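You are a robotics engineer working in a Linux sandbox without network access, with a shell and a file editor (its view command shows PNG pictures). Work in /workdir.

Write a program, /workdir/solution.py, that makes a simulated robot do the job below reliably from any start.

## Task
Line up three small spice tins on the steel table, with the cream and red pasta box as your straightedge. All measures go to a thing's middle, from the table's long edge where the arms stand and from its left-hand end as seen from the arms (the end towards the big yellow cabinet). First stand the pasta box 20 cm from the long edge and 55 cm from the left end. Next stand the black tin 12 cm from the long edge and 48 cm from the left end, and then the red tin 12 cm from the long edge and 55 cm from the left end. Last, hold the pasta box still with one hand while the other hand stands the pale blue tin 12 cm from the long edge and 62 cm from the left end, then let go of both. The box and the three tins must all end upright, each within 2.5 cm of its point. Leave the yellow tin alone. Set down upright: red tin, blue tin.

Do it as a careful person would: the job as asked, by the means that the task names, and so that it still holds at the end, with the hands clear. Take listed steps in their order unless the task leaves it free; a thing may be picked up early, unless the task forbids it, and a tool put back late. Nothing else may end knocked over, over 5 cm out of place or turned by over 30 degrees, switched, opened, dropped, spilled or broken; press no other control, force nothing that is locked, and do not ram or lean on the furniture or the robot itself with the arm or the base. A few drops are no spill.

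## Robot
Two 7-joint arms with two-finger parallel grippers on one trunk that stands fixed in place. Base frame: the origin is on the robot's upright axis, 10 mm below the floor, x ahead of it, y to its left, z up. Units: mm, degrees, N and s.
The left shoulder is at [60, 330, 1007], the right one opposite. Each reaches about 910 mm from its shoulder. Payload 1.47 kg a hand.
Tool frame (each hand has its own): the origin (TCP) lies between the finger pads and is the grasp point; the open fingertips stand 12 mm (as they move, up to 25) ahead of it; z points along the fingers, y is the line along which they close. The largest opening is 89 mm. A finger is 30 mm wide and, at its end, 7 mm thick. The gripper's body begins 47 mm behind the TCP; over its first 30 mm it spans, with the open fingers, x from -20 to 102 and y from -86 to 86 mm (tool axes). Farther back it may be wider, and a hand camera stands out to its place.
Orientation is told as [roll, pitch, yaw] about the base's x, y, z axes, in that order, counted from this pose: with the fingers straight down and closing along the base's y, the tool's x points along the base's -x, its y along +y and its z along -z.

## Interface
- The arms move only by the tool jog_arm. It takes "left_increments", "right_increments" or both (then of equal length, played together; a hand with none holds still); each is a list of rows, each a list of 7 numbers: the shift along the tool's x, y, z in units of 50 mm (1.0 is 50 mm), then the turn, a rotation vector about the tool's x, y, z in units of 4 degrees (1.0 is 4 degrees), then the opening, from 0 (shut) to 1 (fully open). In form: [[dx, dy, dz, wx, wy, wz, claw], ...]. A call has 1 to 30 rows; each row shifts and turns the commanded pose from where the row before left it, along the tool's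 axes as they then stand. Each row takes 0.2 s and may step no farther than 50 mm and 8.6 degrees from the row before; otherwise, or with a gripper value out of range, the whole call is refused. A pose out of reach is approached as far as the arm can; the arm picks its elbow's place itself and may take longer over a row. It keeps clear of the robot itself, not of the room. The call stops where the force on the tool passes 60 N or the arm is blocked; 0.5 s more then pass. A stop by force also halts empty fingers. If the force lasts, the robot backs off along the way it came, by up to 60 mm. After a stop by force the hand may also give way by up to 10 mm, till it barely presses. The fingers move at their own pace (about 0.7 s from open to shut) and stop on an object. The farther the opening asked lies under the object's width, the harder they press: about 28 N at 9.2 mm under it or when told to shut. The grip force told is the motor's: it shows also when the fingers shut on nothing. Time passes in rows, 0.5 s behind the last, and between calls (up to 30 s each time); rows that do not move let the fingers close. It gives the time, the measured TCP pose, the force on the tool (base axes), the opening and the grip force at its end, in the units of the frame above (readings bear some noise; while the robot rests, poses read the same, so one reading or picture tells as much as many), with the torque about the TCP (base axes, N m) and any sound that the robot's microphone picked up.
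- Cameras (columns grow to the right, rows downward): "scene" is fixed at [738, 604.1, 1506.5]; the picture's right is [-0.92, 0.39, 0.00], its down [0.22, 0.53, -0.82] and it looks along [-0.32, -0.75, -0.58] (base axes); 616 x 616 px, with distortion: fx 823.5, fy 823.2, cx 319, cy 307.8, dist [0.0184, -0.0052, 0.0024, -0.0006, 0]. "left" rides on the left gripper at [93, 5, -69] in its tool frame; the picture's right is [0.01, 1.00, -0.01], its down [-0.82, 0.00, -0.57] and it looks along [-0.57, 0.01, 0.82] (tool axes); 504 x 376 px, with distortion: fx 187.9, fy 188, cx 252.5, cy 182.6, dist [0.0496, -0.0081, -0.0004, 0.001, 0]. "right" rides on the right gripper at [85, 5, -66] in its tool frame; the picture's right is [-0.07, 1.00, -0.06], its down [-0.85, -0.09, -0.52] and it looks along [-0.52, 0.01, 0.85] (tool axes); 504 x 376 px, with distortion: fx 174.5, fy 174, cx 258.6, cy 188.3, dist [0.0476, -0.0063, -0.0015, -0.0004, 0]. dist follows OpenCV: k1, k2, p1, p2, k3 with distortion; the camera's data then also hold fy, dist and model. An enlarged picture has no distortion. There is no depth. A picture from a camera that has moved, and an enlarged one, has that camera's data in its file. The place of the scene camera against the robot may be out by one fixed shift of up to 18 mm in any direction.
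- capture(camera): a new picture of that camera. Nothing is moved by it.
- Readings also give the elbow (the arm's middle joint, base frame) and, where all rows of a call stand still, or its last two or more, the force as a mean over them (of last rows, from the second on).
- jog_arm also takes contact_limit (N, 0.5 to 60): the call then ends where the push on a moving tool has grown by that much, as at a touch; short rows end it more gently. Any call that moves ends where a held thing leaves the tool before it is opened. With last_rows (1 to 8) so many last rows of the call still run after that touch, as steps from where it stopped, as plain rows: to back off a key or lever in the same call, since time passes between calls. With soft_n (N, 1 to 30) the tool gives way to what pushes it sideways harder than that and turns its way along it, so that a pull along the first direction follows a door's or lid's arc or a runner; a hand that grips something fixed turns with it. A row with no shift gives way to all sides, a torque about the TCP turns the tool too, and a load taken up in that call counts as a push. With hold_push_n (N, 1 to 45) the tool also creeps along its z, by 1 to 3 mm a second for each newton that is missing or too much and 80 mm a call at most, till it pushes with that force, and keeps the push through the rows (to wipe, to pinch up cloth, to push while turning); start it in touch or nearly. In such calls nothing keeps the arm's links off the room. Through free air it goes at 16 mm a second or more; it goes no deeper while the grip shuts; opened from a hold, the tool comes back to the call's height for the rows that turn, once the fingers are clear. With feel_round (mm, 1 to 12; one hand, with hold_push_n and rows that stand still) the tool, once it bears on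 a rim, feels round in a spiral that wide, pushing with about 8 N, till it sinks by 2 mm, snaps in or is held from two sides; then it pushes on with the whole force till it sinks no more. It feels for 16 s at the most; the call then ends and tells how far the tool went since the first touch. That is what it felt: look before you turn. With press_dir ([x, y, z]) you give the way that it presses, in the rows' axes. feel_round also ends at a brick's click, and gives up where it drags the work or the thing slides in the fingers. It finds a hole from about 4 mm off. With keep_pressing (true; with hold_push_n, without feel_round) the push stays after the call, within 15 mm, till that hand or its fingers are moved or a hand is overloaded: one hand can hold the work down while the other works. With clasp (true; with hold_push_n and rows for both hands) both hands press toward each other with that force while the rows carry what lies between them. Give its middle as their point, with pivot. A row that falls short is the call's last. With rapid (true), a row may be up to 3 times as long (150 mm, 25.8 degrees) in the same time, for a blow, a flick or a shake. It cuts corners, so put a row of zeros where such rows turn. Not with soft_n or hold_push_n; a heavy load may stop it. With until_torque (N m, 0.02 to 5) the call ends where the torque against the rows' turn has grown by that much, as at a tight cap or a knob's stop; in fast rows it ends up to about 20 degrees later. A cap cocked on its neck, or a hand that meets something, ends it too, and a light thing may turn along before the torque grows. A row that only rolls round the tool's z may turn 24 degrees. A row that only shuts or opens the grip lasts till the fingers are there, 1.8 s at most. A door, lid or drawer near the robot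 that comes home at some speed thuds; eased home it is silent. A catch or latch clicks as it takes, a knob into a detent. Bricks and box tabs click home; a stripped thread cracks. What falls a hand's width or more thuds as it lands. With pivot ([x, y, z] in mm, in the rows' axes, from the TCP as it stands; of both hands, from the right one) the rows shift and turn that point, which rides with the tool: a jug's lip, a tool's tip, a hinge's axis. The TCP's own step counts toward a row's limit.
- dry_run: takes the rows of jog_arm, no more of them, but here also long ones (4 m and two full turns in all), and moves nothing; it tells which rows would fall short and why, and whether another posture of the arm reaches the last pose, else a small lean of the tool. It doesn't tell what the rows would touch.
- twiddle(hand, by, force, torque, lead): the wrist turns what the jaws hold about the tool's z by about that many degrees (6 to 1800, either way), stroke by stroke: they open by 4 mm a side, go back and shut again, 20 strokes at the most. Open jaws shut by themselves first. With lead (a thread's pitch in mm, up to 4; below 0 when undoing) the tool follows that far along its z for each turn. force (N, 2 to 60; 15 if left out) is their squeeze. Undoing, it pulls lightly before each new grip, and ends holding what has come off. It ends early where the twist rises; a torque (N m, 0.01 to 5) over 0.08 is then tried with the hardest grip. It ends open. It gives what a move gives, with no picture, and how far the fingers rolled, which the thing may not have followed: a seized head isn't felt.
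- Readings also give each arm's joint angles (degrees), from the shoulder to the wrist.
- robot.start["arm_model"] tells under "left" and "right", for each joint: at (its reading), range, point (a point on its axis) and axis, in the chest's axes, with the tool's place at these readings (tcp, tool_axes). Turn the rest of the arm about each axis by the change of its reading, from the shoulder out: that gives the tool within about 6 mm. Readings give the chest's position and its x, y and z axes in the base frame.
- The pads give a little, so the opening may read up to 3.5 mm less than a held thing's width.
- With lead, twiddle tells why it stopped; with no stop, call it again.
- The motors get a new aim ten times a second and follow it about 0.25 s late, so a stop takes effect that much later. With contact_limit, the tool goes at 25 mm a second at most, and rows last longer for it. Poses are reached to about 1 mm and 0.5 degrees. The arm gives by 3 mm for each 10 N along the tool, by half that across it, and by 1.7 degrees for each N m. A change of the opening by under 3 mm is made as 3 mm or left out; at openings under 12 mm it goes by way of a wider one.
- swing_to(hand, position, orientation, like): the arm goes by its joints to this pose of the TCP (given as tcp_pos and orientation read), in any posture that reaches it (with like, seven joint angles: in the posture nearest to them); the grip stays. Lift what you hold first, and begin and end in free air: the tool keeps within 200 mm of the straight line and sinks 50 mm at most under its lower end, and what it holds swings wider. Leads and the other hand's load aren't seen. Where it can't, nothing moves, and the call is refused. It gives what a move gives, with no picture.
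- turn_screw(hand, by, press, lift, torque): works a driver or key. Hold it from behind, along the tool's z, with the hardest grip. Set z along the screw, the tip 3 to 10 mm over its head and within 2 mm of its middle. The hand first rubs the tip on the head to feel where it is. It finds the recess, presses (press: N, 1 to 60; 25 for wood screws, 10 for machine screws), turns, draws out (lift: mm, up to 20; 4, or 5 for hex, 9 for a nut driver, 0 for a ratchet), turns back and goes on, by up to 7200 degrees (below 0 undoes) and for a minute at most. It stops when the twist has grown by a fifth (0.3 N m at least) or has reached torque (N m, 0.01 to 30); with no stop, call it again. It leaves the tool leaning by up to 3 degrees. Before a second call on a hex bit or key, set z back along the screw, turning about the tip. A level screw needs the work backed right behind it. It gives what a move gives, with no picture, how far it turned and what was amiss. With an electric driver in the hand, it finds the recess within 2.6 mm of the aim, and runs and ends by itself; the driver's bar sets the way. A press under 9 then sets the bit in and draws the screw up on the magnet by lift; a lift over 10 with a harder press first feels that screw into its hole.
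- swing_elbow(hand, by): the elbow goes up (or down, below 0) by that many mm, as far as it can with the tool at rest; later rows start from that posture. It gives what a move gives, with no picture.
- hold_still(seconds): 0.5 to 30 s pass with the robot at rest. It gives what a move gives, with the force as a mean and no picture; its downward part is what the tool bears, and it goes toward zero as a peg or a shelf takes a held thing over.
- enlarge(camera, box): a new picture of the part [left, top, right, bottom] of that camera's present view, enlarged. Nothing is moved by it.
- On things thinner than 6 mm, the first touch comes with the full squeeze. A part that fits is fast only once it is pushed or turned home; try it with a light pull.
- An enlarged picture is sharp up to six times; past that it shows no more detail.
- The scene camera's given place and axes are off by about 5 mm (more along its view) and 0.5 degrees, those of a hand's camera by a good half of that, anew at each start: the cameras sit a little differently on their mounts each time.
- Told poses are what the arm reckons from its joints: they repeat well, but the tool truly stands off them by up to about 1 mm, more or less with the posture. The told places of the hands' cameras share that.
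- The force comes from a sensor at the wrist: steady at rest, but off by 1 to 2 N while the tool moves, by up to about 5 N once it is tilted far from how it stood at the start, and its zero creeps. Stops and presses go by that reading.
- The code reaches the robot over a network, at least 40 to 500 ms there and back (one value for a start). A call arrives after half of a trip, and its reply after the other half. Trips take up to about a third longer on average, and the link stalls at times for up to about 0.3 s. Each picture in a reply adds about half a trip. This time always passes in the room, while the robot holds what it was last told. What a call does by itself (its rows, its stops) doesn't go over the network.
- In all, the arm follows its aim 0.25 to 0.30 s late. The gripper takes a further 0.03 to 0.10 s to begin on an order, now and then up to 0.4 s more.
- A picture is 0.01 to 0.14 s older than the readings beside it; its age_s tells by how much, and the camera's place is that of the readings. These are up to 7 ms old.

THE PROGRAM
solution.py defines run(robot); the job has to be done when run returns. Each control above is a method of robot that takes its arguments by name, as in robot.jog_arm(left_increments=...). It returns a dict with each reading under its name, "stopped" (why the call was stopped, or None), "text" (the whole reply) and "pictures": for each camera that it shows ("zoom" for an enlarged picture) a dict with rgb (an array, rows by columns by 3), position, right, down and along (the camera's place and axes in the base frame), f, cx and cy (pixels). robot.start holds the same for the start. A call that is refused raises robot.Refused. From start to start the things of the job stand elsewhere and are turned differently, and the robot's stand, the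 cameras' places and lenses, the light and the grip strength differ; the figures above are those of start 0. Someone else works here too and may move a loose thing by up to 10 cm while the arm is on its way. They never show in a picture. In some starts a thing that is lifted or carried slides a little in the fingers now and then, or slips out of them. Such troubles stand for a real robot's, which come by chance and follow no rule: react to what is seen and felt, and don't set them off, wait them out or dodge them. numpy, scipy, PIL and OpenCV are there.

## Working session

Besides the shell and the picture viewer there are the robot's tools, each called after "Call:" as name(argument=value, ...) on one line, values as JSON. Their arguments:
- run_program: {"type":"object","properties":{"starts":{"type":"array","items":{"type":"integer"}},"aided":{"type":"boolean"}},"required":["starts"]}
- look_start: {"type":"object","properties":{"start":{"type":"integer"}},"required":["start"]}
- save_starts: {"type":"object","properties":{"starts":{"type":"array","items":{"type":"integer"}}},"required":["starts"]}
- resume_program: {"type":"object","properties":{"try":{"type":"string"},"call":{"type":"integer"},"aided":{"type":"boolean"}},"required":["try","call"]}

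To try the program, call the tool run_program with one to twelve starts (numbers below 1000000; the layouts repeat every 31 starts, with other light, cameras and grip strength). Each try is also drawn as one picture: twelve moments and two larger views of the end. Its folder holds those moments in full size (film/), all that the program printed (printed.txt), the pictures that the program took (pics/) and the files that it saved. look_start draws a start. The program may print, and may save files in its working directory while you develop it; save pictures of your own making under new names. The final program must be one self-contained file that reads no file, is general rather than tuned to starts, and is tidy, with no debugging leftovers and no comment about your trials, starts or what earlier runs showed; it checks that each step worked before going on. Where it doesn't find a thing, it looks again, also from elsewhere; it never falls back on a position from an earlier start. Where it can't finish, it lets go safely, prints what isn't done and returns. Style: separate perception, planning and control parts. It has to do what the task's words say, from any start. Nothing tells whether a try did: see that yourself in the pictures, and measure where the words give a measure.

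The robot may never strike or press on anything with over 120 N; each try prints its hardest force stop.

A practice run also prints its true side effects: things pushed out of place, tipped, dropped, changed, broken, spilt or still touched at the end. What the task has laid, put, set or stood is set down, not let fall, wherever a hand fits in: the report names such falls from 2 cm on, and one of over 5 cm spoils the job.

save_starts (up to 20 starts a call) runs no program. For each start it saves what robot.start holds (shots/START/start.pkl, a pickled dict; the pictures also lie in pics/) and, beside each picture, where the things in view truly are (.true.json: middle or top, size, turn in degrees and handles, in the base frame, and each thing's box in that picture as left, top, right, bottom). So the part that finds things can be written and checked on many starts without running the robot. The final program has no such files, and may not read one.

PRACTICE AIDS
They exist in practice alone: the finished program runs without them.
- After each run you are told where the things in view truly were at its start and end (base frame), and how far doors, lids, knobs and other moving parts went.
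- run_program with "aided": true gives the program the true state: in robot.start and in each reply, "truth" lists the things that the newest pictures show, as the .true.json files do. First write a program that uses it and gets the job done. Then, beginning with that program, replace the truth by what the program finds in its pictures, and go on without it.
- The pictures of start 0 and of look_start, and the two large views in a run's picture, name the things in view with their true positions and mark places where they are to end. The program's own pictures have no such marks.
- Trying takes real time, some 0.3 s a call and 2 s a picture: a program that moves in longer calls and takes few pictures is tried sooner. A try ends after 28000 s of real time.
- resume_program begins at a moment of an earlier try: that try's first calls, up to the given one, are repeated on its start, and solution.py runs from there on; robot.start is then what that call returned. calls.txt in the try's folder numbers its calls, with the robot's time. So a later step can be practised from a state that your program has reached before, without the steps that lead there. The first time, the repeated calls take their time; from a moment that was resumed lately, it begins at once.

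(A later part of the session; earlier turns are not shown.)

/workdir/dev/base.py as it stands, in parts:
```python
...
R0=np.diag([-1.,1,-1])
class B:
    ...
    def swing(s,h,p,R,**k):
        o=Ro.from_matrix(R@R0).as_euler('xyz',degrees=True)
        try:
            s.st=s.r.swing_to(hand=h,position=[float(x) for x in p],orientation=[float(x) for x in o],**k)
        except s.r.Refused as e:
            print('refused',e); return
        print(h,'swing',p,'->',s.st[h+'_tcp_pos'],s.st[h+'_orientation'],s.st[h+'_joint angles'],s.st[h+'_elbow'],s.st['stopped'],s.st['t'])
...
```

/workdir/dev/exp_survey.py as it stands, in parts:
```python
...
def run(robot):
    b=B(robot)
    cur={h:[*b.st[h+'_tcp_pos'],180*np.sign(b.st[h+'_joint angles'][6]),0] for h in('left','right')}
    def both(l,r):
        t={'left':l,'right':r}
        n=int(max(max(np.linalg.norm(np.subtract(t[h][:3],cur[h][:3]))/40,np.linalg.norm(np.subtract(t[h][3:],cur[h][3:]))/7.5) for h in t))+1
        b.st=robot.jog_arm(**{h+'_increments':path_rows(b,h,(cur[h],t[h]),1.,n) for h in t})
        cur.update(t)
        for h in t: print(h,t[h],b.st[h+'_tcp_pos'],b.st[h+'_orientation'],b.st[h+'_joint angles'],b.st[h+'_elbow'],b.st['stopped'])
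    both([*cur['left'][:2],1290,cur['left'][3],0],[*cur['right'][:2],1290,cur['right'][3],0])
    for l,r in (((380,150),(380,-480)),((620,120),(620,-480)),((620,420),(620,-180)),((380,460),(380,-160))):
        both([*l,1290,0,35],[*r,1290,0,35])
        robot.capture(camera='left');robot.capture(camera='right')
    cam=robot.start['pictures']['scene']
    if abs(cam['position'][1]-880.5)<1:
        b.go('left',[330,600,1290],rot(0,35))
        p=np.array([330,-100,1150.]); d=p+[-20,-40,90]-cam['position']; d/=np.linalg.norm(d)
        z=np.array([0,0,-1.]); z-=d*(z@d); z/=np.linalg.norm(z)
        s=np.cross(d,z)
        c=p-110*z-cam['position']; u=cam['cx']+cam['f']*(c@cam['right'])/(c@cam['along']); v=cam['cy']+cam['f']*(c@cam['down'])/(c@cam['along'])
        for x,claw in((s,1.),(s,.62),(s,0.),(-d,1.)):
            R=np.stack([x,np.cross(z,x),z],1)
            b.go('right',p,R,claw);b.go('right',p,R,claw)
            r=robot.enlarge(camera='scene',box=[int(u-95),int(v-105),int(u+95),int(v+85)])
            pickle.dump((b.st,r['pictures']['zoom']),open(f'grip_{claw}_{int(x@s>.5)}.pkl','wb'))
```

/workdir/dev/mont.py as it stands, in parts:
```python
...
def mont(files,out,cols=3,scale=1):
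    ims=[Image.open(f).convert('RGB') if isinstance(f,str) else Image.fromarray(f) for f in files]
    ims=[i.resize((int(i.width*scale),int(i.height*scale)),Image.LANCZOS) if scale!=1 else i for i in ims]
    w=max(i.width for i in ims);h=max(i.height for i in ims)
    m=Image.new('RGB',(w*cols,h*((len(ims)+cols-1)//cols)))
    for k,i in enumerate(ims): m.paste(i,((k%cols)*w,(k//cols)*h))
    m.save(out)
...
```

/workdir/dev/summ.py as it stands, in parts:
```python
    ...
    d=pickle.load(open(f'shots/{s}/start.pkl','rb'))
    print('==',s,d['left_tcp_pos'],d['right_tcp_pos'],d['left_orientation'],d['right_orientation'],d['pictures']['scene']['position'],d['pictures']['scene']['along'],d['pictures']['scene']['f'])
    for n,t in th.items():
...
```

Call:
run_program(starts=[0,2,4,6,7,9,12,13,16,17,18,19])

```text
start 0: the program crashed; ended at 5 s after 5 calls; force stops 0; side effects: none; picture: runs/003_start0/film.png
truly, at the start (base frame, mm): pasta box middle [617.0, 168.0, 1008.0], turned 87.0 degrees; sorting table edge top [563.0, -302.0, 910.0], turned 87.0 degrees; pepper tin middle [545.0, 215.0, 941.0], turned 106.0 degrees; chilli powder tin middle [505.0, 84.0, 941.0], turned 77.0 degrees; aniseed tin middle [513.0, -307.0, 941.0], turned -78.0 degrees; passata bottle middle [502.0, -458.0, 1020.0], turned -123.0 degrees
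truly, at the end (base frame, mm): pasta box middle [617.0, 168.0, 1008.0], turned 87.0 degrees; sorting table edge top [563.0, -302.0, 910.0], turned 87.0 degrees; pepper tin middle [545.0, 215.0, 941.0], turned 106.0 degrees; chilli powder tin middle [505.0, 84.0, 941.0], turned 77.0 degrees; aniseed tin middle [513.0, -307.0, 941.0], turned -78.0 degrees; passata bottle middle [502.0, -458.0, 1020.0], turned -123.0 degrees
left [372.6, 120.9, 1290, np.float64(-180.0), 0] [372.4, 121.0, 1290.7] [-0.1, -0.1, 0.0] [48.9, -2.8, -14.1, 63.4, -0.8, 119.2, -145.5] [93.9, 311.2, 1301.8] None
right [344.1, -186.4, 1290, np.float64(-180.0), 0] [343.9, -186.9, 1290.6] [0.0, 0.0, 0.1] [70.8, -17.3, -29.6, 74.9, -9.7, 119.9, -142.7] [70.0, -379.9, 1300.0] None
left [380, 150, 1290, 0, 35] [375.6, 130.8, 1289.1] [0.2, 12.6, 65.0] [42.9, -5.4, -17.8, 68.0, 12.3, 116.8, -84.3] [87.1, 327.2, 1303.1] None
right [380, -480, 1290, 0, 35] [356.1, -282.8, 1289.6] [0.2, 11.6, 59.9] [140.3, -46.0, -39.9, 61.4, -51.2, 156.4, -175.4] [222.0, -421.0, 1239.9] None
Traceback (most recent call last):
  File "solution.py", line 51, in run
    both([*l,1290,0,35],[*r,1290,0,35])
    ~~~~^^^^^^^^^^^^^^^^^^^^^^^^^^^^^^^
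  File "solution.py", line 46, in both
    b.st=robot.jog_arm(**{h+'_increments':path_rows(b,h,(cur[h],t[h]),1.,n) for h in t})
         ~~~~~~~~~~~~~^^^^^^^^^^^^^^^^^^^^^^^^^^^^^^^^^^^^^^^^^^^^^^^^^^^^^^^^^^^^^^^^^^
Refused: row 1 steps farther than a row can; nothing moved

start 2: the program crashed; ended at 5 s after 5 calls; force stops 0; side effects: none; picture: runs/003_start2/film.png
truly, at the start (base frame, mm): pasta box middle [619.0, 158.0, 990.0], turned 88.0 degrees; sorting table edge top [563.0, -242.0, 900.0], turned 88.0 degrees; pepper tin middle [513.0, 203.0, 931.0], turned 35.0 degrees; chilli powder tin middle [485.0, 118.0, 931.0], turned -79.0 degrees; aniseed tin middle [501.0, -313.0, 931.0], turned -74.0 degrees; passata bottle middle [542.0, 399.0, 1010.0], turned 160.0 degrees; vinegar bottle middle [606.0, -437.0, 1020.0], turned 38.0 degrees
truly, at the end (base frame, mm): pasta box middle [619.0, 158.0, 990.0], turned 88.0 degrees; sorting table edge top [563.0, -242.0, 900.0], turned 88.0 degrees; pepper tin middle [513.0, 203.0, 931.0], turned 35.0 degrees; chilli powder tin middle [485.0, 118.0, 931.0], turned -79.0 degrees; aniseed tin middle [501.0, -313.0, 931.0], turned -74.0 degrees; passata bottle middle [542.0, 399.0, 1010.0], turned 160.0 degrees; vinegar bottle middle [606.0, -437.0, 1020.0], turned 38.0 degrees
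left [355.7, 600.0, 1290, np.float64(180.0), 0] [355.6, 600.7, 1290.7] [0.1, -0.1, 0.0] [-38.3, 3.1, -4.5, 56.5, 0.3, 120.3, 137.3] [111.1, 375.0, 1296.9] None
right [349.1, -177.2, 1290, np.float64(-180.0), 0] [348.9, -176.8, 1289.9] [0.0, -0.1, 0.0] [62.7, -14.4, -24.8, 73.8, -6.9, 119.1, -144.7] [66.9, -364.1, 1303.0] None
left [380, 150, 1290, 0, 35] [364.0, 437.4, 1288.8] [0.0, 12.7, -65.0] [-22.3, -12.5, 10.3, 74.6, -11.7, 120.0, 97.0] [52.1, 316.0, 1304.0] None
right [380, -480, 1290, 0, 35] [361.0, -276.6, 1289.0] [0.4, 11.6, 59.6] [142.3, -45.9, -40.6, 60.2, -52.2, 156.5, -175.1] [225.2, -415.0, 1240.0] None
Traceback (most recent call last):
  File "solution.py", line 51, in run
    both([*l,1290,0,35],[*r,1290,0,35])
    ~~~~^^^^^^^^^^^^^^^^^^^^^^^^^^^^^^^
  File "solution.py", line 46, in both
    b.st=robot.jog_arm(**{h+'_increments':path_rows(b,h,(cur[h],t[h]),1.,n) for h in t})
         ~~~~~~~~~~~~~^^^^^^^^^^^^^^^^^^^^^^^^^^^^^^^^^^^^^^^^^^^^^^^^^^^^^^^^^^^^^^^^^^
Refused: row 1 steps farther than a row can; nothing moved

start 4: the program crashed; ended at 4 s after 5 calls; force stops 0; side effects: none; picture: runs/003_start4/film.png
truly, at the start (base frame, mm): pasta box middle [782.0, 198.0, 998.0], turned 95.0 degrees; sorting table edge top [598.0, -214.0, 902.0], turned 95.0 degrees; pepper tin middle [632.0, 330.0, 933.0], turned -75.0 degrees; chilli powder tin middle [535.0, 134.0, 933.0], turned -15.0 degrees; aniseed tin middle [705.0, -209.0, 933.0], turned 120.0 degrees; passata bottle middle [556.0, -318.0, 1012.0], turned 121.0 degrees
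truly, at the end (base frame, mm): pasta box middle [782.0, 198.0, 998.0], turned 95.0 degrees; sorting table edge top [598.0, -214.0, 902.0], turned 95.0 degrees; pepper tin middle [632.0, 330.0, 933.0], turned -75.0 degrees; chilli powder tin middle [535.0, 134.0, 933.0], turned -15.0 degrees; aniseed tin middle [705.0, -209.0, 933.0], turned 120.0 degrees; passata bottle middle [556.0, -318.0, 1012.0], turned 121.0 degrees
left [341.8, 614.3, 1290, np.float64(180.0), 0] [342.0, 614.3, 1290.1] [0.1, -0.1, 0.0] [-41.0, 2.9, -4.6, 56.9, 0.3, 120.1, 134.6] [108.3, 377.1, 1296.9] None
right [357.2, -159.6, 1290, np.float64(-180.0), 0] [357.1, -159.3, 1290.0] [0.1, -0.1, 0.0] [66.3, -11.4, -28.0, 71.0, -6.1, 118.8, -144.2] [78.2, -351.1, 1303.0] None
left [380, 150, 1290, 0, 35] [355.5, 446.5, 1289.6] [0.0, 12.5, -64.9] [-24.6, -13.7, 10.3, 75.7, -11.4, 119.6, 94.9] [45.9, 313.0, 1303.9] None
right [380, -480, 1290, 0, 35] [365.2, -265.7, 1290.1] [-0.2, 11.7, 59.4] [145.2, -44.9, -42.1, 58.4, -54.0, 156.5, -175.4] [227.2, -404.1, 1241.9] None
Traceback (most recent call last):
  File "solution.py", line 51, in run
    both([*l,1290,0,35],[*r,1290,0,35])
    ~~~~^^^^^^^^^^^^^^^^^^^^^^^^^^^^^^^
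  File "solution.py", line 46, in both
    b.st=robot.jog_arm(**{h+'_increments':path_rows(b,h,(cur[h],t[h]),1.,n) for h in t})
         ~~~~~~~~~~~~~^^^^^^^^^^^^^^^^^^^^^^^^^^^^^^^^^^^^^^^^^^^^^^^^^^^^^^^^^^^^^^^^^^
Refused: row 1 steps farther than a row can; nothing moved

start 6: the program crashed; ended at 5 s after 5 calls; force stops 0; side effects: none; picture: runs/003_start6/film.png
truly, at the start (base frame, mm): pasta box middle [778.0, 190.0, 1003.0], turned 87.0 degrees; sorting table edge top [612.0, -257.0, 903.0], turned 87.0 degrees; pepper tin middle [617.0, 124.0, 934.0], turned -48.0 degrees; chilli powder tin middle [527.0, 75.0, 934.0], turned -9.0 degrees; aniseed tin middle [668.0, -243.0, 934.0], turned 109.0 degrees; vinegar bottle middle [528.0, -425.0, 1023.0], turned 78.0 degrees; passata bottle middle [581.0, 339.0, 1013.0], turned -68.0 degrees
truly, at the end (base frame, mm): pasta box middle [778.0, 190.0, 1003.0], turned 87.0 degrees; sorting table edge top [612.0, -257.0, 903.0], turned 87.0 degrees; pepper tin middle [617.0, 124.0, 934.0], turned -48.0 degrees; chilli powder tin middle [527.0, 75.0, 934.0], turned -9.0 degrees; aniseed tin middle [668.0, -243.0, 934.0], turned 109.0 degrees; vinegar bottle middle [528.0, -425.0, 1023.0], turned 78.0 degrees; passata bottle middle [581.0, 339.0, 1013.0], turned -68.0 degrees
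left [286.1, 518.0, 1290, np.float64(180.0), 0] [286.0, 517.4, 1289.5] [0.0, 0.0, 0.0] [-50.4, -18.8, 6.8, 79.3, 2.5, 119.3, 137.2] [35.9, 290.9, 1301.0] None
right [360.1, -153.8, 1290, np.float64(-180.0), 0] [360.4, -153.9, 1290.0] [0.1, 0.0, 0.0] [67.3, -10.1, -29.2, 69.7, -5.6, 118.9, -144.3] [81.1, -346.1, 1303.0] None
left [380, 150, 1290, 0, 35] [320.2, 385.7, 1290.7] [-0.1, 12.7, -64.8] [-31.8, -22.1, 19.3, 80.9, -6.3, 122.6, 98.0] [13.9, 281.1, 1297.0] None
right [380, -480, 1290, 0, 35] [366.9, -261.6, 1290.2] [0.0, 11.6, 59.4] [146.1, -44.7, -42.7, 57.7, -54.2, 156.4, -175.3] [228.1, -400.1, 1242.1] None
Traceback (most recent call last):
  File "solution.py", line 51, in run
    both([*l,1290,0,35],[*r,1290,0,35])
    ~~~~^^^^^^^^^^^^^^^^^^^^^^^^^^^^^^^
  File "solution.py", line 46, in both
    b.st=robot.jog_arm(**{h+'_increments':path_rows(b,h,(cur[h],t[h]),1.,n) for h in t})
         ~~~~~~~~~~~~~^^^^^^^^^^^^^^^^^^^^^^^^^^^^^^^^^^^^^^^^^^^^^^^^^^^^^^^^^^^^^^^^^^
Refused: row 1 steps farther than a row can; nothing moved

start 7: the program crashed; ended at 5 s after 5 calls; force stops 0; side effects: none; picture: runs/003_start7/film.png
truly, at the start (base frame, mm): pasta box middle [765.0, 109.0, 992.0], turned 84.0 degrees; sorting table edge top [593.0, -271.0, 896.0], turned 84.0 degrees; pepper tin middle [669.0, 131.0, 927.0], turned 59.0 degrees; chilli powder tin middle [521.0, 55.0, 927.0], turned 31.0 degrees; aniseed tin middle [615.0, -389.0, 927.0], turned -143.0 degrees
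truly, at the end (base frame, mm): pasta box middle [765.0, 109.0, 992.0], turned 84.0 degrees; sorting table edge top [593.0, -271.0, 896.0], turned 84.0 degrees; pepper tin middle [669.0, 131.0, 927.0], turned 59.0 degrees; chilli powder tin middle [521.0, 55.0, 927.0], turned 31.0 degrees; aniseed tin middle [615.0, -389.0, 927.0], turned -143.0 degrees
left [382.3, 567.2, 1290, np.float64(180.0), 0] [382.4, 567.2, 1290.2] [0.1, -0.1, 0.0] [-43.6, 2.9, 7.9, 56.8, -0.5, 120.2, 144.0] [112.9, 371.0, 1297.0] None
right [341.5, -193.0, 1290, np.float64(-180.0), 0] [340.5, -192.9, 1290.0] [-0.1, 0.0, -0.1] [65.4, -17.8, -26.0, 76.1, -9.0, 119.8, -143.9] [62.0, -379.9, 1300.0] None
left [380, 150, 1290, 0, 35] [380.8, 416.5, 1289.9] [-0.1, 12.5, -64.9] [-29.8, -9.8, 19.8, 71.0, -10.2, 121.2, 99.7] [67.8, 314.1, 1304.1] None
right [380, -480, 1290, 0, 35] [355.8, -288.1, 1289.3] [-0.1, 11.4, 59.4] [139.2, -46.4, -39.0, 62.2, -51.2, 156.4, -175.3] [221.1, -424.9, 1238.9] None
Traceback (most recent call last):
  File "solution.py", line 51, in run
    both([*l,1290,0,35],[*r,1290,0,35])
    ~~~~^^^^^^^^^^^^^^^^^^^^^^^^^^^^^^^
  File "solution.py", line 46, in both
    b.st=robot.jog_arm(**{h+'_increments':path_rows(b,h,(cur[h],t[h]),1.,n) for h in t})
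         ~~~~~~~~~~~~~^^^^^^^^^^^^^^^^^^^^^^^^^^^^^^^^^^^^^^^^^^^^^^^^^^^^^^^^^^^^^^^^^^
Refused: row 1 steps farther than a row can; nothing moved

start 9: the program crashed; ended at 2 s after 2 calls; force stops 0; side effects: none; picture: runs/003_start9/film.png
truly, at the start (base frame, mm): pasta box middle [685.0, 147.0, 988.0], turned 90.0 degrees; sorting table edge top [533.0, -298.0, 900.0], turned 90.0 degrees; pepper tin middle [528.0, 166.0, 931.0], turned -83.0 degrees; chilli powder tin middle [468.0, 55.0, 931.0], turned -43.0 degrees; aniseed tin middle [600.0, -350.0, 931.0], turned 70.0 degrees; passata bottle middle [606.0, 335.0, 1010.0], turned -99.0 degrees
truly, at the end (base frame, mm): pasta box middle [685.0, 147.0, 988.0], turned 90.0 degrees; sorting table edge top [533.0, -298.0, 900.0], turned 90.0 degrees; pepper tin middle [528.0, 166.0, 931.0], turned -83.0 degrees; chilli powder tin middle [468.0, 55.0, 931.0], turned -43.0 degrees; aniseed tin middle [600.0, -350.0, 931.0], turned 70.0 degrees; passata bottle middle [606.0, 335.0, 1010.0], turned -99.0 degrees
left [465.4, 649.2, 1290, np.float64(180.0), 0] [465.4, 649.0, 1237.1] [0.0, -0.1, 0.0] [-32.2, 31.8, -19.1, 25.1, 12.1, 123.9, 138.3] [216.9, 449.0, 1230.1] None
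right [344.4, -185.7, 1290, np.float64(-180.0), 0] [344.5, -185.4, 1276.4] [0.0, 0.0, 0.0] [70.6, -19.6, -28.6, 79.6, -10.4, 117.3, -141.5] [66.2, -390.1, 1299.0] None
Traceback (most recent call last):
  File "solution.py", line 51, in run
    both([*l,1290,0,35],[*r,1290,0,35])
    ~~~~^^^^^^^^^^^^^^^^^^^^^^^^^^^^^^^
  File "solution.py", line 46, in both
    b.st=robot.jog_arm(**{h+'_increments':path_rows(b,h,(cur[h],t[h]),1.,n) for h in t})
         ~~~~~~~~~~~~~^^^^^^^^^^^^^^^^^^^^^^^^^^^^^^^^^^^^^^^^^^^^^^^^^^^^^^^^^^^^^^^^^^
Refused: row 1 steps farther than a row can; nothing moved

start 12: the program crashed; ended at 7 s after 5 calls; force stops 0; side effects: none; picture: runs/003_start12/film.png
truly, at the start (base frame, mm): pasta box middle [647.0, 256.0, 990.0], turned 93.0 degrees; sorting table edge top [573.0, -247.0, 893.0], turned 93.0 degrees; pepper tin middle [504.0, 128.0, 924.0], turned 79.0 degrees; chilli powder tin middle [483.0, 48.0, 924.0], turned -145.0 degrees; aniseed tin middle [641.0, -224.0, 924.0], turned -13.0 degrees
truly, at the end (base frame, mm): pasta box middle [647.0, 256.0, 990.0], turned 93.0 degrees; sorting table edge top [573.0, -247.0, 893.0], turned 93.0 degrees; pepper tin middle [504.0, 128.0, 924.0], turned 79.0 degrees; chilli powder tin middle [483.0, 48.0, 924.0], turned -145.0 degrees; aniseed tin middle [641.0, -224.0, 924.0], turned -13.0 degrees
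left [363.4, 591.3, 1290, np.float64(180.0), 0] [362.9, 591.5, 1290.5] [0.0, 0.0, 0.0] [-46.1, 3.1, 5.8, 56.5, -0.4, 120.4, 139.5] [111.1, 375.0, 1297.0] None
right [359.2, -155.9, 1290, np.float64(-180.0), 0] [359.7, -155.9, 1290.4] [0.0, -0.1, 0.0] [67.0, -10.4, -28.9, 70.0, -5.7, 119.0, -144.3] [79.9, -347.1, 1302.9] None
left [380, 150, 1290, 0, 35] [369.8, 432.3, 1289.2] [-0.2, 12.7, -65.0] [-31.4, -11.8, 18.1, 73.4, -10.1, 120.1, 96.4] [59.0, 310.0, 1304.0] None
right [380, -480, 1290, 0, 35] [365.9, -264.1, 1289.6] [0.1, 11.8, 60.0] [145.7, -45.1, -42.2, 58.3, -54.0, 156.6, -175.6] [229.0, -401.9, 1240.9] None
Traceback (most recent call last):
  File "solution.py", line 51, in run
    both([*l,1290,0,35],[*r,1290,0,35])
    ~~~~^^^^^^^^^^^^^^^^^^^^^^^^^^^^^^^
  File "solution.py", line 46, in both
    b.st=robot.jog_arm(**{h+'_increments':path_rows(b,h,(cur[h],t[h]),1.,n) for h in t})
         ~~~~~~~~~~~~~^^^^^^^^^^^^^^^^^^^^^^^^^^^^^^^^^^^^^^^^^^^^^^^^^^^^^^^^^^^^^^^^^^
Refused: row 1 steps farther than a row can; nothing moved

start 13: the program crashed; ended at 4 s after 5 calls; force stops 0; side effects: none; picture: runs/003_start13/film.png
truly, at the start (base frame, mm): pasta box middle [701.0, 94.0, 1001.0], turned 88.0 degrees; sorting table edge top [575.0, -311.0, 900.0], turned 88.0 degrees; pepper tin middle [610.0, 136.0, 931.0], turned -94.0 degrees; chilli powder tin middle [510.0, -61.0, 931.0], turned -97.0 degrees; aniseed tin middle [562.0, -362.0, 931.0], turned -108.0 degrees; water bottle middle [536.0, 280.0, 1040.0], turned -4.0 degrees; milk carton middle [694.0, -490.0, 1004.0], turned -36.0 degrees; water bottle middle [795.0, -367.0, 1040.0], turned 28.0 degrees; plum tomato middle [552.0, -665.0, 934.0], turned 131.0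 degrees
truly, at the end (base frame, mm): pasta box middle [701.0, 94.0, 1001.0], turned 88.0 degrees; sorting table edge top [575.0, -311.0, 900.0], turned 88.0 degrees; pepper tin middle [610.0, 136.0, 931.0], turned -94.0 degrees; chilli powder tin middle [510.0, -61.0, 931.0], turned -97.0 degrees; aniseed tin middle [562.0, -362.0, 931.0], turned -108.0 degrees; water bottle middle [536.0, 280.0, 1040.0], turned -4.0 degrees; milk carton middle [694.0, -490.0, 1004.0], turned -36.0 degrees
left [396.2, 547.6, 1290, np.float64(180.0), 0] [395.9, 547.6, 1290.2] [0.1, 0.0, 0.0] [-33.3, 3.0, 0.4, 56.6, 0.0, 120.3, 147.0] [117.0, 366.9, 1297.1] None
right [392.5, -299.8, 1290, np.float64(-180.0), 0] [392.5, -299.8, 1290.2] [0.0, -0.1, -0.1] [88.0, -25.4, -49.1, 71.1, -23.1, 123.9, -151.5] [96.1, -425.8, 1286.1] None
left [380, 150, 1290, 0, 35] [392.3, 435.7, 1290.3] [-0.1, 9.9, -50.6] [-22.5, -4.2, 11.0, 64.7, -9.5, 123.8, 112.8] [91.0, 332.1, 1302.9] None
right [380, -480, 1290, 0, 35] [389.5, -343.8, 1289.0] [0.2, 8.5, 44.0] [133.7, -47.2, -39.8, 56.9, -59.3, 155.9, -175.0] [214.0, -442.1, 1236.0] None
Traceback (most recent call last):
  File "solution.py", line 51, in run
    both([*l,1290,0,35],[*r,1290,0,35])
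    ~~~~^^^^^^^^^^^^^^^^^^^^^^^^^^^^^^^
  File "solution.py", line 46, in both
    b.st=robot.jog_arm(**{h+'_increments':path_rows(b,h,(cur[h],t[h]),1.,n) for h in t})
         ~~~~~~~~~~~~~^^^^^^^^^^^^^^^^^^^^^^^^^^^^^^^^^^^^^^^^^^^^^^^^^^^^^^^^^^^^^^^^^^
Refused: row 1 steps farther than a row can; nothing moved

start 16: the program crashed; ended at 6 s after 5 calls; force stops 0; side effects: none; picture: runs/003_start16/film.png
truly, at the start (base frame, mm): pasta box middle [771.0, -11.0, 1007.0], turned 84.0 degrees; sorting table edge top [546.0, -342.0, 906.0], turned 84.0 degrees; pepper tin middle [655.0, -7.0, 937.0], turned 24.0 degrees; chilli powder tin middle [572.0, -21.0, 937.0], turned -124.0 degrees; aniseed tin middle [582.0, -479.0, 937.0], turned 119.0 degrees; milk carton middle [629.0, 257.0, 1006.0], turned -106.0 degrees
truly, at the end (base frame, mm): pasta box middle [771.0, -11.0, 1007.0], turned 84.0 degrees; sorting table edge top [546.0, -342.0, 906.0], turned 84.0 degrees; pepper tin middle [655.0, -7.0, 937.0], turned 24.0 degrees; chilli powder tin middle [572.0, -21.0, 937.0], turned -124.0 degrees; aniseed tin middle [582.0, -479.0, 937.0], turned 119.0 degrees; milk carton middle [629.0, 257.0, 1006.0], turned -106.0 degrees
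left [413.4, 518.8, 1290, np.float64(180.0), 0] [412.8, 518.5, 1290.5] [0.1, -0.1, 0.0] [-43.8, 3.0, 17.0, 56.7, -1.0, 120.3, 152.7] [118.0, 363.9, 1296.9] None
right [330.4, -210.1, 1290, np.float64(-180.0), 0] [330.1, -209.8, 1290.0] [0.1, -0.1, 0.0] [63.6, -21.2, -24.2, 78.7, -9.8, 120.3, -144.2] [52.1, -394.0, 1298.0] None
left [380, 150, 1290, 0, 35] [402.4, 386.4, 1289.1] [-0.4, 12.8, -65.1] [-31.5, -5.4, 28.1, 66.2, -11.1, 123.2, 105.6] [88.9, 319.0, 1303.0] None
right [380, -480, 1290, 0, 35] [347.9, -299.3, 1289.6] [0.2, 11.5, 59.2] [136.1, -46.8, -37.7, 63.7, -49.2, 156.5, -174.8] [216.0, -434.7, 1237.9] None
Traceback (most recent call last):
  File "solution.py", line 51, in run
    both([*l,1290,0,35],[*r,1290,0,35])
    ~~~~^^^^^^^^^^^^^^^^^^^^^^^^^^^^^^^
  File "solution.py", line 46, in both
    b.st=robot.jog_arm(**{h+'_increments':path_rows(b,h,(cur[h],t[h]),1.,n) for h in t})
         ~~~~~~~~~~~~~^^^^^^^^^^^^^^^^^^^^^^^^^^^^^^^^^^^^^^^^^^^^^^^^^^^^^^^^^^^^^^^^^^
Refused: row 1 steps farther than a row can; nothing moved

start 17: the program crashed; ended at 5 s after 5 calls; force stops 0; side effects: none; picture: runs/003_start17/film.png
truly, at the start (base frame, mm): pasta box middle [704.0, 181.0, 997.0], turned 83.0 degrees; sorting table edge top [500.0, -348.0, 896.0], turned 83.0 degrees; pepper tin middle [575.0, 97.0, 927.0], turned -82.0 degrees; chilli powder tin middle [504.0, -8.0, 927.0], turned -154.0 degrees; aniseed tin middle [558.0, -342.0, 927.0], turned -1.0 degrees; passata bottle middle [640.0, -49.0, 1006.0], turned 32.0 degrees
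truly, at the end (base frame, mm): pasta box middle [704.0, 181.0, 997.0], turned 83.0 degrees; sorting table edge top [500.0, -348.0, 896.0], turned 83.0 degrees; pepper tin middle [575.0, 97.0, 927.0], turned -82.0 degrees; chilli powder tin middle [504.0, -8.0, 927.0], turned -154.0 degrees; aniseed tin middle [558.0, -342.0, 927.0], turned -1.0 degrees
left [400.9, 541.2, 1290, np.float64(180.0), 0] [400.7, 540.9, 1290.3] [0.0, -0.2, -0.1] [-47.6, 3.2, 17.1, 56.6, -0.9, 120.3, 148.9] [116.1, 368.9, 1297.1] None
right [325.2, -218.5, 1290, np.float64(-180.0), 0] [325.4, -218.3, 1290.2] [0.0, 0.0, 0.0] [66.2, -23.1, -25.3, 79.5, -11.3, 121.0, -143.2] [52.2, -403.8, 1295.0] None
left [380, 150, 1290, 0, 35] [393.9, 400.1, 1289.6] [-0.3, 12.8, -65.0] [-35.0, -7.5, 27.9, 68.2, -10.2, 122.2, 102.4] [80.0, 314.0, 1304.1] None
right [380, -480, 1290, 0, 35] [344.1, -304.9, 1289.5] [-0.1, 11.4, 59.4] [134.3, -47.1, -36.9, 65.0, -48.6, 156.4, -175.3] [212.0, -440.9, 1236.9] None
Traceback (most recent call last):
  File "solution.py", line 51, in run
    both([*l,1290,0,35],[*r,1290,0,35])
    ~~~~^^^^^^^^^^^^^^^^^^^^^^^^^^^^^^^
  File "solution.py", line 46, in both
    b.st=robot.jog_arm(**{h+'_increments':path_rows(b,h,(cur[h],t[h]),1.,n) for h in t})
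         ~~~~~~~~~~~~~^^^^^^^^^^^^^^^^^^^^^^^^^^^^^^^^^^^^^^^^^^^^^^^^^^^^^^^^^^^^^^^^^^
Refused: row 1 steps farther than a row can; nothing moved

start 18: the program crashed; ended at 4 s after 5 calls; force stops 0; side effects: none; picture: runs/003_start18/film.png
truly, at the start (base frame, mm): pasta box middle [731.0, 43.0, 1002.0], turned 87.0 degrees; sorting table edge top [591.0, -321.0, 905.0], turned 87.0 degrees; pepper tin middle [599.0, 105.0, 936.0], turned -178.0 degrees; chilli powder tin middle [531.0, 35.0, 936.0], turned 88.0 degrees; aniseed tin middle [637.0, -399.0, 936.0], turned -157.0 degrees; coffee brick middle [651.0, 251.0, 976.0], turned 119.0 degrees
truly, at the end (base frame, mm): pasta box middle [731.0, 43.0, 1002.0], turned 87.0 degrees; sorting table edge top [591.0, -321.0, 905.0], turned 87.0 degrees; pepper tin middle [599.0, 105.0, 936.0], turned -178.0 degrees; chilli powder tin middle [531.0, 35.0, 936.0], turned 88.0 degrees; aniseed tin middle [637.0, -399.0, 936.0], turned -157.0 degrees; coffee brick middle [651.0, 251.0, 976.0], turned 119.0 degrees
left [373.5, 117.2, 1290, np.float64(-180.0), 0] [373.2, 117.2, 1290.0] [-0.1, -0.1, 0.0] [56.2, -2.3, -20.8, 62.9, -1.0, 119.2, -145.0] [96.1, 309.9, 1302.1] None
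right [318.6, -227.3, 1290, np.float64(-180.0), 0] [318.5, -227.7, 1289.9] [0.1, -0.1, 0.0] [70.5, -26.1, -26.6, 80.9, -13.4, 121.9, -140.9] [53.0, -420.0, 1290.9] None
left [380, 150, 1290, 0, 35] [376.3, 129.0, 1289.7] [0.2, 12.7, 64.8] [50.6, -5.3, -24.6, 67.6, 11.8, 116.7, -83.8] [90.0, 328.0, 1303.0] None
right [380, -480, 1290, 0, 35] [339.6, -309.9, 1290.0] [0.1, 11.7, 59.6] [132.8, -47.0, -36.6, 65.4, -47.5, 156.5, -175.6] [209.0, -444.8, 1238.2] None
Traceback (most recent call last):
  File "solution.py", line 51, in run
    both([*l,1290,0,35],[*r,1290,0,35])
    ~~~~^^^^^^^^^^^^^^^^^^^^^^^^^^^^^^^
  File "solution.py", line 46, in both
    b.st=robot.jog_arm(**{h+'_increments':path_rows(b,h,(cur[h],t[h]),1.,n) for h in t})
         ~~~~~~~~~~~~~^^^^^^^^^^^^^^^^^^^^^^^^^^^^^^^^^^^^^^^^^^^^^^^^^^^^^^^^^^^^^^^^^^
Refused: row 1 steps farther than a row can; nothing moved

start 19: the program crashed; ended at 4 s after 5 calls; force stops 0; side effects: none; picture: runs/003_start19/film.png
truly, at the start (base frame, mm): pasta box middle [739.0, 108.0, 979.0], turned 84.0 degrees; sorting table edge top [592.0, -312.0, 890.0], turned 84.0 degrees; pepper tin middle [650.0, 191.0, 921.0], turned 31.0 degrees; chilli powder tin middle [556.0, 85.0, 921.0], turned 26.0 degrees; aniseed tin middle [649.0, -383.0, 921.0], turned -29.0 degrees
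truly, at the end (base frame, mm): pasta box middle [739.0, 108.0, 979.0], turned 84.0 degrees; sorting table edge top [592.0, -312.0, 890.0], turned 84.0 degrees; pepper tin middle [650.0, 191.0, 921.0], turned 31.0 degrees; chilli powder tin middle [556.0, 85.0, 921.0], turned 26.0 degrees; aniseed tin middle [649.0, -383.0, 921.0], turned -29.0 degrees
left [377.3, 574.4, 1290, np.float64(180.0), 0] [376.9, 574.1, 1290.4] [0.1, -0.1, 0.0] [-45.4, 2.9, 8.4, 56.7, -0.5, 120.3, 142.8] [112.0, 372.0, 1297.1] None
right [329.2, -211.8, 1290, np.float64(-180.0), 0] [329.0, -211.5, 1289.7] [0.1, -0.1, 0.0] [63.8, -21.6, -24.3, 79.0, -10.1, 120.3, -144.0] [51.0, -395.9, 1297.2] None
left [380, 150, 1290, 0, 35] [378.2, 422.2, 1289.7] [-0.2, 12.8, -64.7] [-31.4, -10.3, 20.3, 71.6, -10.4, 120.9, 98.8] [66.1, 312.1, 1304.0] None
right [380, -480, 1290, 0, 35] [346.7, -300.3, 1289.7] [0.0, 11.4, 59.3] [135.4, -46.9, -37.4, 64.2, -48.9, 156.3, -175.1] [214.0, -437.1, 1237.9] None
Traceback (most recent call last):
  File "solution.py", line 51, in run
    both([*l,1290,0,35],[*r,1290,0,35])
    ~~~~^^^^^^^^^^^^^^^^^^^^^^^^^^^^^^^
  File "solution.py", line 46, in both
    b.st=robot.jog_arm(**{h+'_increments':path_rows(b,h,(cur[h],t[h]),1.,n) for h in t})
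         ~~~~~~~~~~~~~^^^^^^^^^^^^^^^^^^^^^^^^^^^^^^^^^^^^^^^^^^^^^^^^^^^^^^^^^^^^^^^^^^
Refused: row 1 steps farther than a row can; nothing moved
```

```bash
cd /workdir && python3 - <<'E'
s=open('dev/exp_survey.py').read()
s=s.replace("180*np.sign(b.st[h+'_joint angles'][6])","180*np.sign(b.st[h+'_joint angles'][6])*(1 if h=='left' else -1)")
s=s.replace("""    both([*cur['left'][:2],1290,cur['left'][3],0],[*cur['right'][:2],1290,cur['right'][3],0])
""","""    def up(h):
        S=np.array([60,330 if h=='left' else -330]); d=cur[h][:2]-S; d*=min(1,400/np.linalg.norm(d)); return [*(S+d),1290,cur[h][3],0]
    both(up('left'),up('right'))
""")
s=s.replace("        for h in t: print(h,t[h]","        for h in t:\n          LOG.append((h,t[h],{k:v for k,v in b.st.items() if k!='pictures'}))\n          if np.linalg.norm(np.subtract(t[h][:3],b.st[h+'_tcp_pos']))>6: print(h,t[h]")
s='LOG=[]\n'+s+"    pickle.dump(LOG,open('log.pkl','wb'))\n"
open('dev/exp_survey.py','w').write(s)
E
cat dev/base.py dev/exp_survey.py > solution.py
```

```text
(no output)
```

Call:
run_program(starts=[4])

```text
start 4: the program ran to its end; ended at 30 s after 26 calls; force stops 0; side effects: none; picture: runs/004_start4/film.png
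truly, at the start (base frame, mm): pasta box middle [782.0, 198.0, 998.0], turned 95.0 degrees; sorting table edge top [598.0, -214.0, 902.0], turned 95.0 degrees; pepper tin middle [632.0, 330.0, 933.0], turned -75.0 degrees; chilli powder tin middle [535.0, 134.0, 933.0], turned -15.0 degrees; aniseed tin middle [705.0, -209.0, 933.0], turned 120.0 degrees; passata bottle middle [556.0, -318.0, 1012.0], turned 121.0 degrees
truly, at the end (base frame, mm): pasta box middle [782.0, 198.0, 998.0], turned 95.0 degrees; sorting table edge top [598.0, -214.0, 902.0], turned 95.0 degrees; pepper tin middle [632.0, 330.0, 933.0], turned -75.0 degrees; chilli powder tin middle [535.0, 134.0, 933.0], turned -15.0 degrees; aniseed tin middle [705.0, -209.0, 933.0], turned 120.0 degrees; passata bottle middle [556.0, -318.0, 1012.0], turned 121.0 degrees
left go [330, 600, 1290] -> [330.4, 600.2, 1289.9] [0.2, 35.0, -180.0] [-12.9, -32.4, -29.3, 99.5, 7.5, 82.6, -41.1] [-61.0, 329.0, 1279.1] None 18.7 []
right go [ 330. -100. 1150.] -> [330.4, -100.8, 1150.0] [-20.7, 0.0, 154.8] [37.1, -37.3, -2.2, 125.9, 9.1, 73.4, 59.1] [-47.0, -414.0, 1271.9] None 20.6 []
right go [ 330. -100. 1150.] -> [329.4, -100.1, 1149.6] [-20.7, 0.0, 155.4] [37.3, -37.3, -2.3, 126.0, 9.2, 73.5, 58.6] [-47.0, -414.0, 1271.9] None 21.4 []
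right go [ 330. -100. 1150.] -> [329.8, -99.3, 1150.3] [-20.7, 0.0, 155.4] [37.3, -37.1, -2.3, 125.7, 9.3, 73.5, 58.6] [-46.1, -413.0, 1272.0] None 22.4 []
right go [ 330. -100. 1150.] -> [330.9, -99.8, 1149.4] [-20.7, 0.0, 154.9] [37.1, -37.1, -2.2, 125.9, 9.2, 73.3, 59.0] [-47.1, -412.8, 1271.9] None 23.3 []
right go [ 330. -100. 1150.] -> [329.6, -100.6, 1150.2] [-20.7, 0.0, 155.4] [37.2, -37.3, -2.3, 125.8, 9.2, 73.6, 58.6] [-46.8, -414.0, 1271.9] None 24.9 []
right go [ 330. -100. 1150.] -> [330.0, -99.5, 1150.3] [-20.7, 0.0, 155.4] [37.2, -37.1, -2.2, 125.7, 9.3, 73.6, 58.6] [-45.9, -413.2, 1271.9] None 25.7 []
right go [ 330. -100. 1150.] -> [329.8, -99.3, 1150.1] [0.1, 20.3, -114.8] [59.4, -39.2, -16.1, 125.6, -3.5, 73.2, -19.7] [-2.0, -462.9, 1265.9] None 28.9 []
right go [ 330. -100. 1150.] -> [330.2, -100.6, 1150.3] [0.0, 20.8, -114.9] [59.3, -39.7, -16.3, 126.0, -3.4, 72.8, -19.8] [-3.1, -465.0, 1264.9] None 29.7 []
```

```bash
cd /workdir && ls runs/004_start4 && cat > dev/grip.py <<'E'
import sys; sys.path.insert(0,'dev')
from base import *; import cv2; from mont import mont
ims=[]
for n,ax in(('1.0_1',0),('1.0_0',1)):
    st,z=pickle.load(open(f'runs/004_start4/grip_{n}.pkl','rb'))
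    p=np.array(st['right_tcp_pos']);R=Ro.from_euler('xyz',st['right_orientation'],degrees=True).as_matrix()@R0
    k=2.5
    a,b=np.meshgrid(np.arange(-160,140,1/k),np.arange(-310,50,1/k))
    P=p+a[...,None]*R[:,ax]+b[...,None]*R[:,2]-z['position']
    u=z['cx']+z['f']*(P@z['right'])/(P@z['along']);v=z['cy']+z['f']*(P@z['down'])/(P@z['along'])
    im=cv2.remap(z['rgb'],u.astype('f4'),v.astype('f4'),cv2.INTER_CUBIC)
    im=(255*(im/255.)**.6).astype('u1')
    o=im.copy()
    for x in range(-160,140,20): cv2.line(o,(int((x+160)*k),0),(int((x+160)*k),2000),(255,255,0),1); cv2.putText(im,str(x),(int((x+160)*k),12),0,.4,(255,0,0));cv2.putText(o,str(x),(int((x+160)*k),12),0,.4,(255,0,0))
    for y in range(-300,50,20): cv2.line(o,(0,int((y+310)*k)),(2000,int((y+310)*k)),(255,255,0),1); cv2.putText(im,str(y),(0,int((y+310)*k)),0,.4,(255,0,0));cv2.putText(o,str(y),(0,int((y+310)*k)),0,.4,(255,0,0))
    ims.append(cv2.addWeighted(im,.7,o,.3,0))
mont(ims,'dev/v.png',2)
E
python3 dev/grip.py
```

```text
calls.txt
film
film.png
grip_0.0_1.pkl
grip_0.62_1.pkl
grip_1.0_0.pkl
grip_1.0_1.pkl
log.pkl
pics
printed.txt
solution.py
```

View /workdir/dev/v.png

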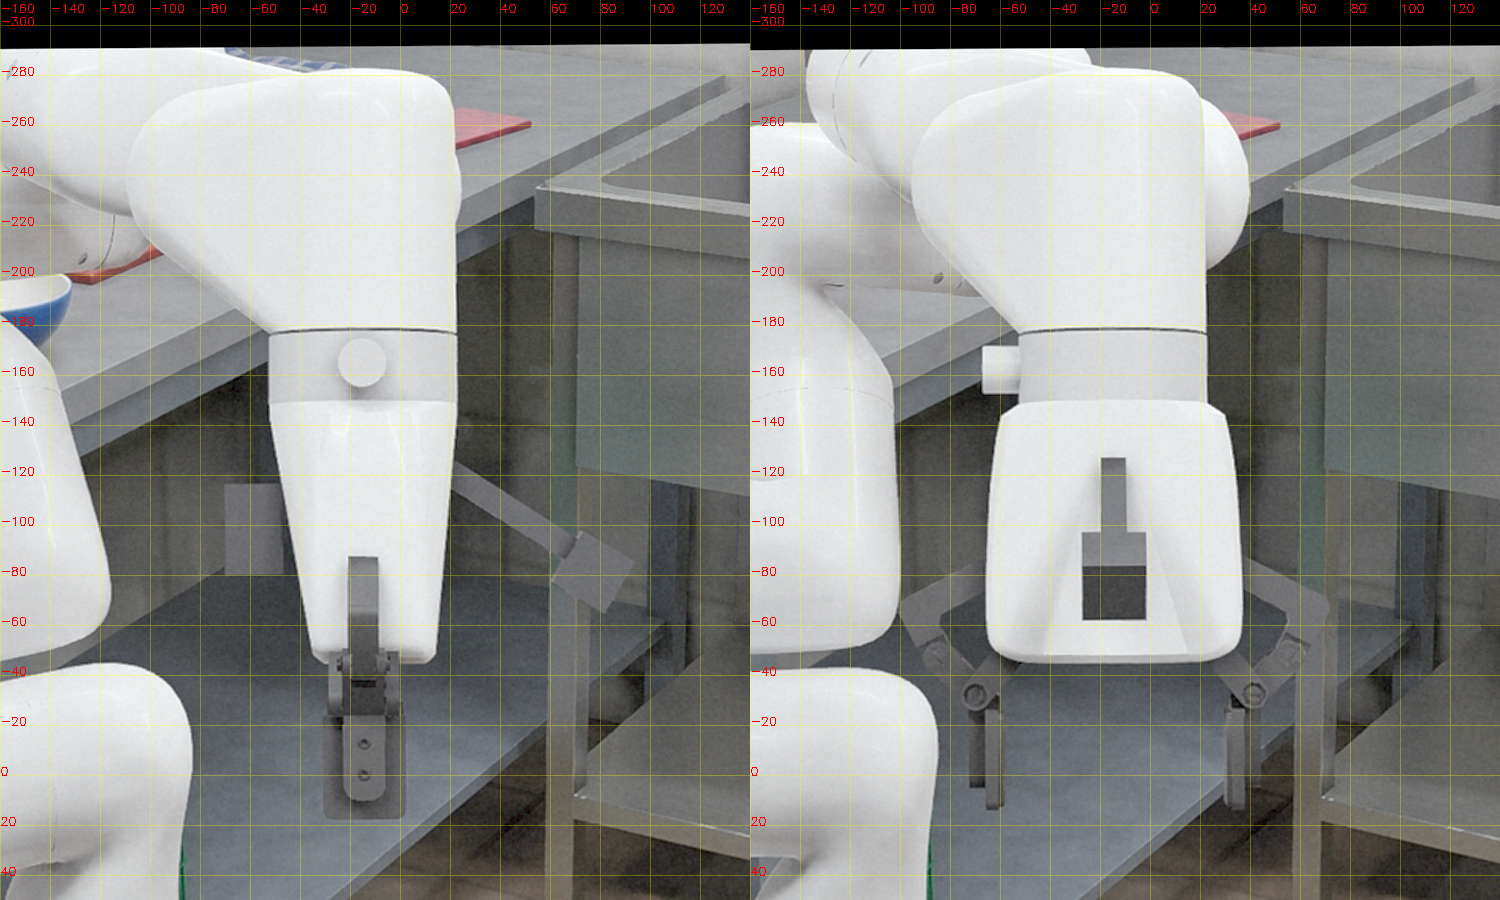

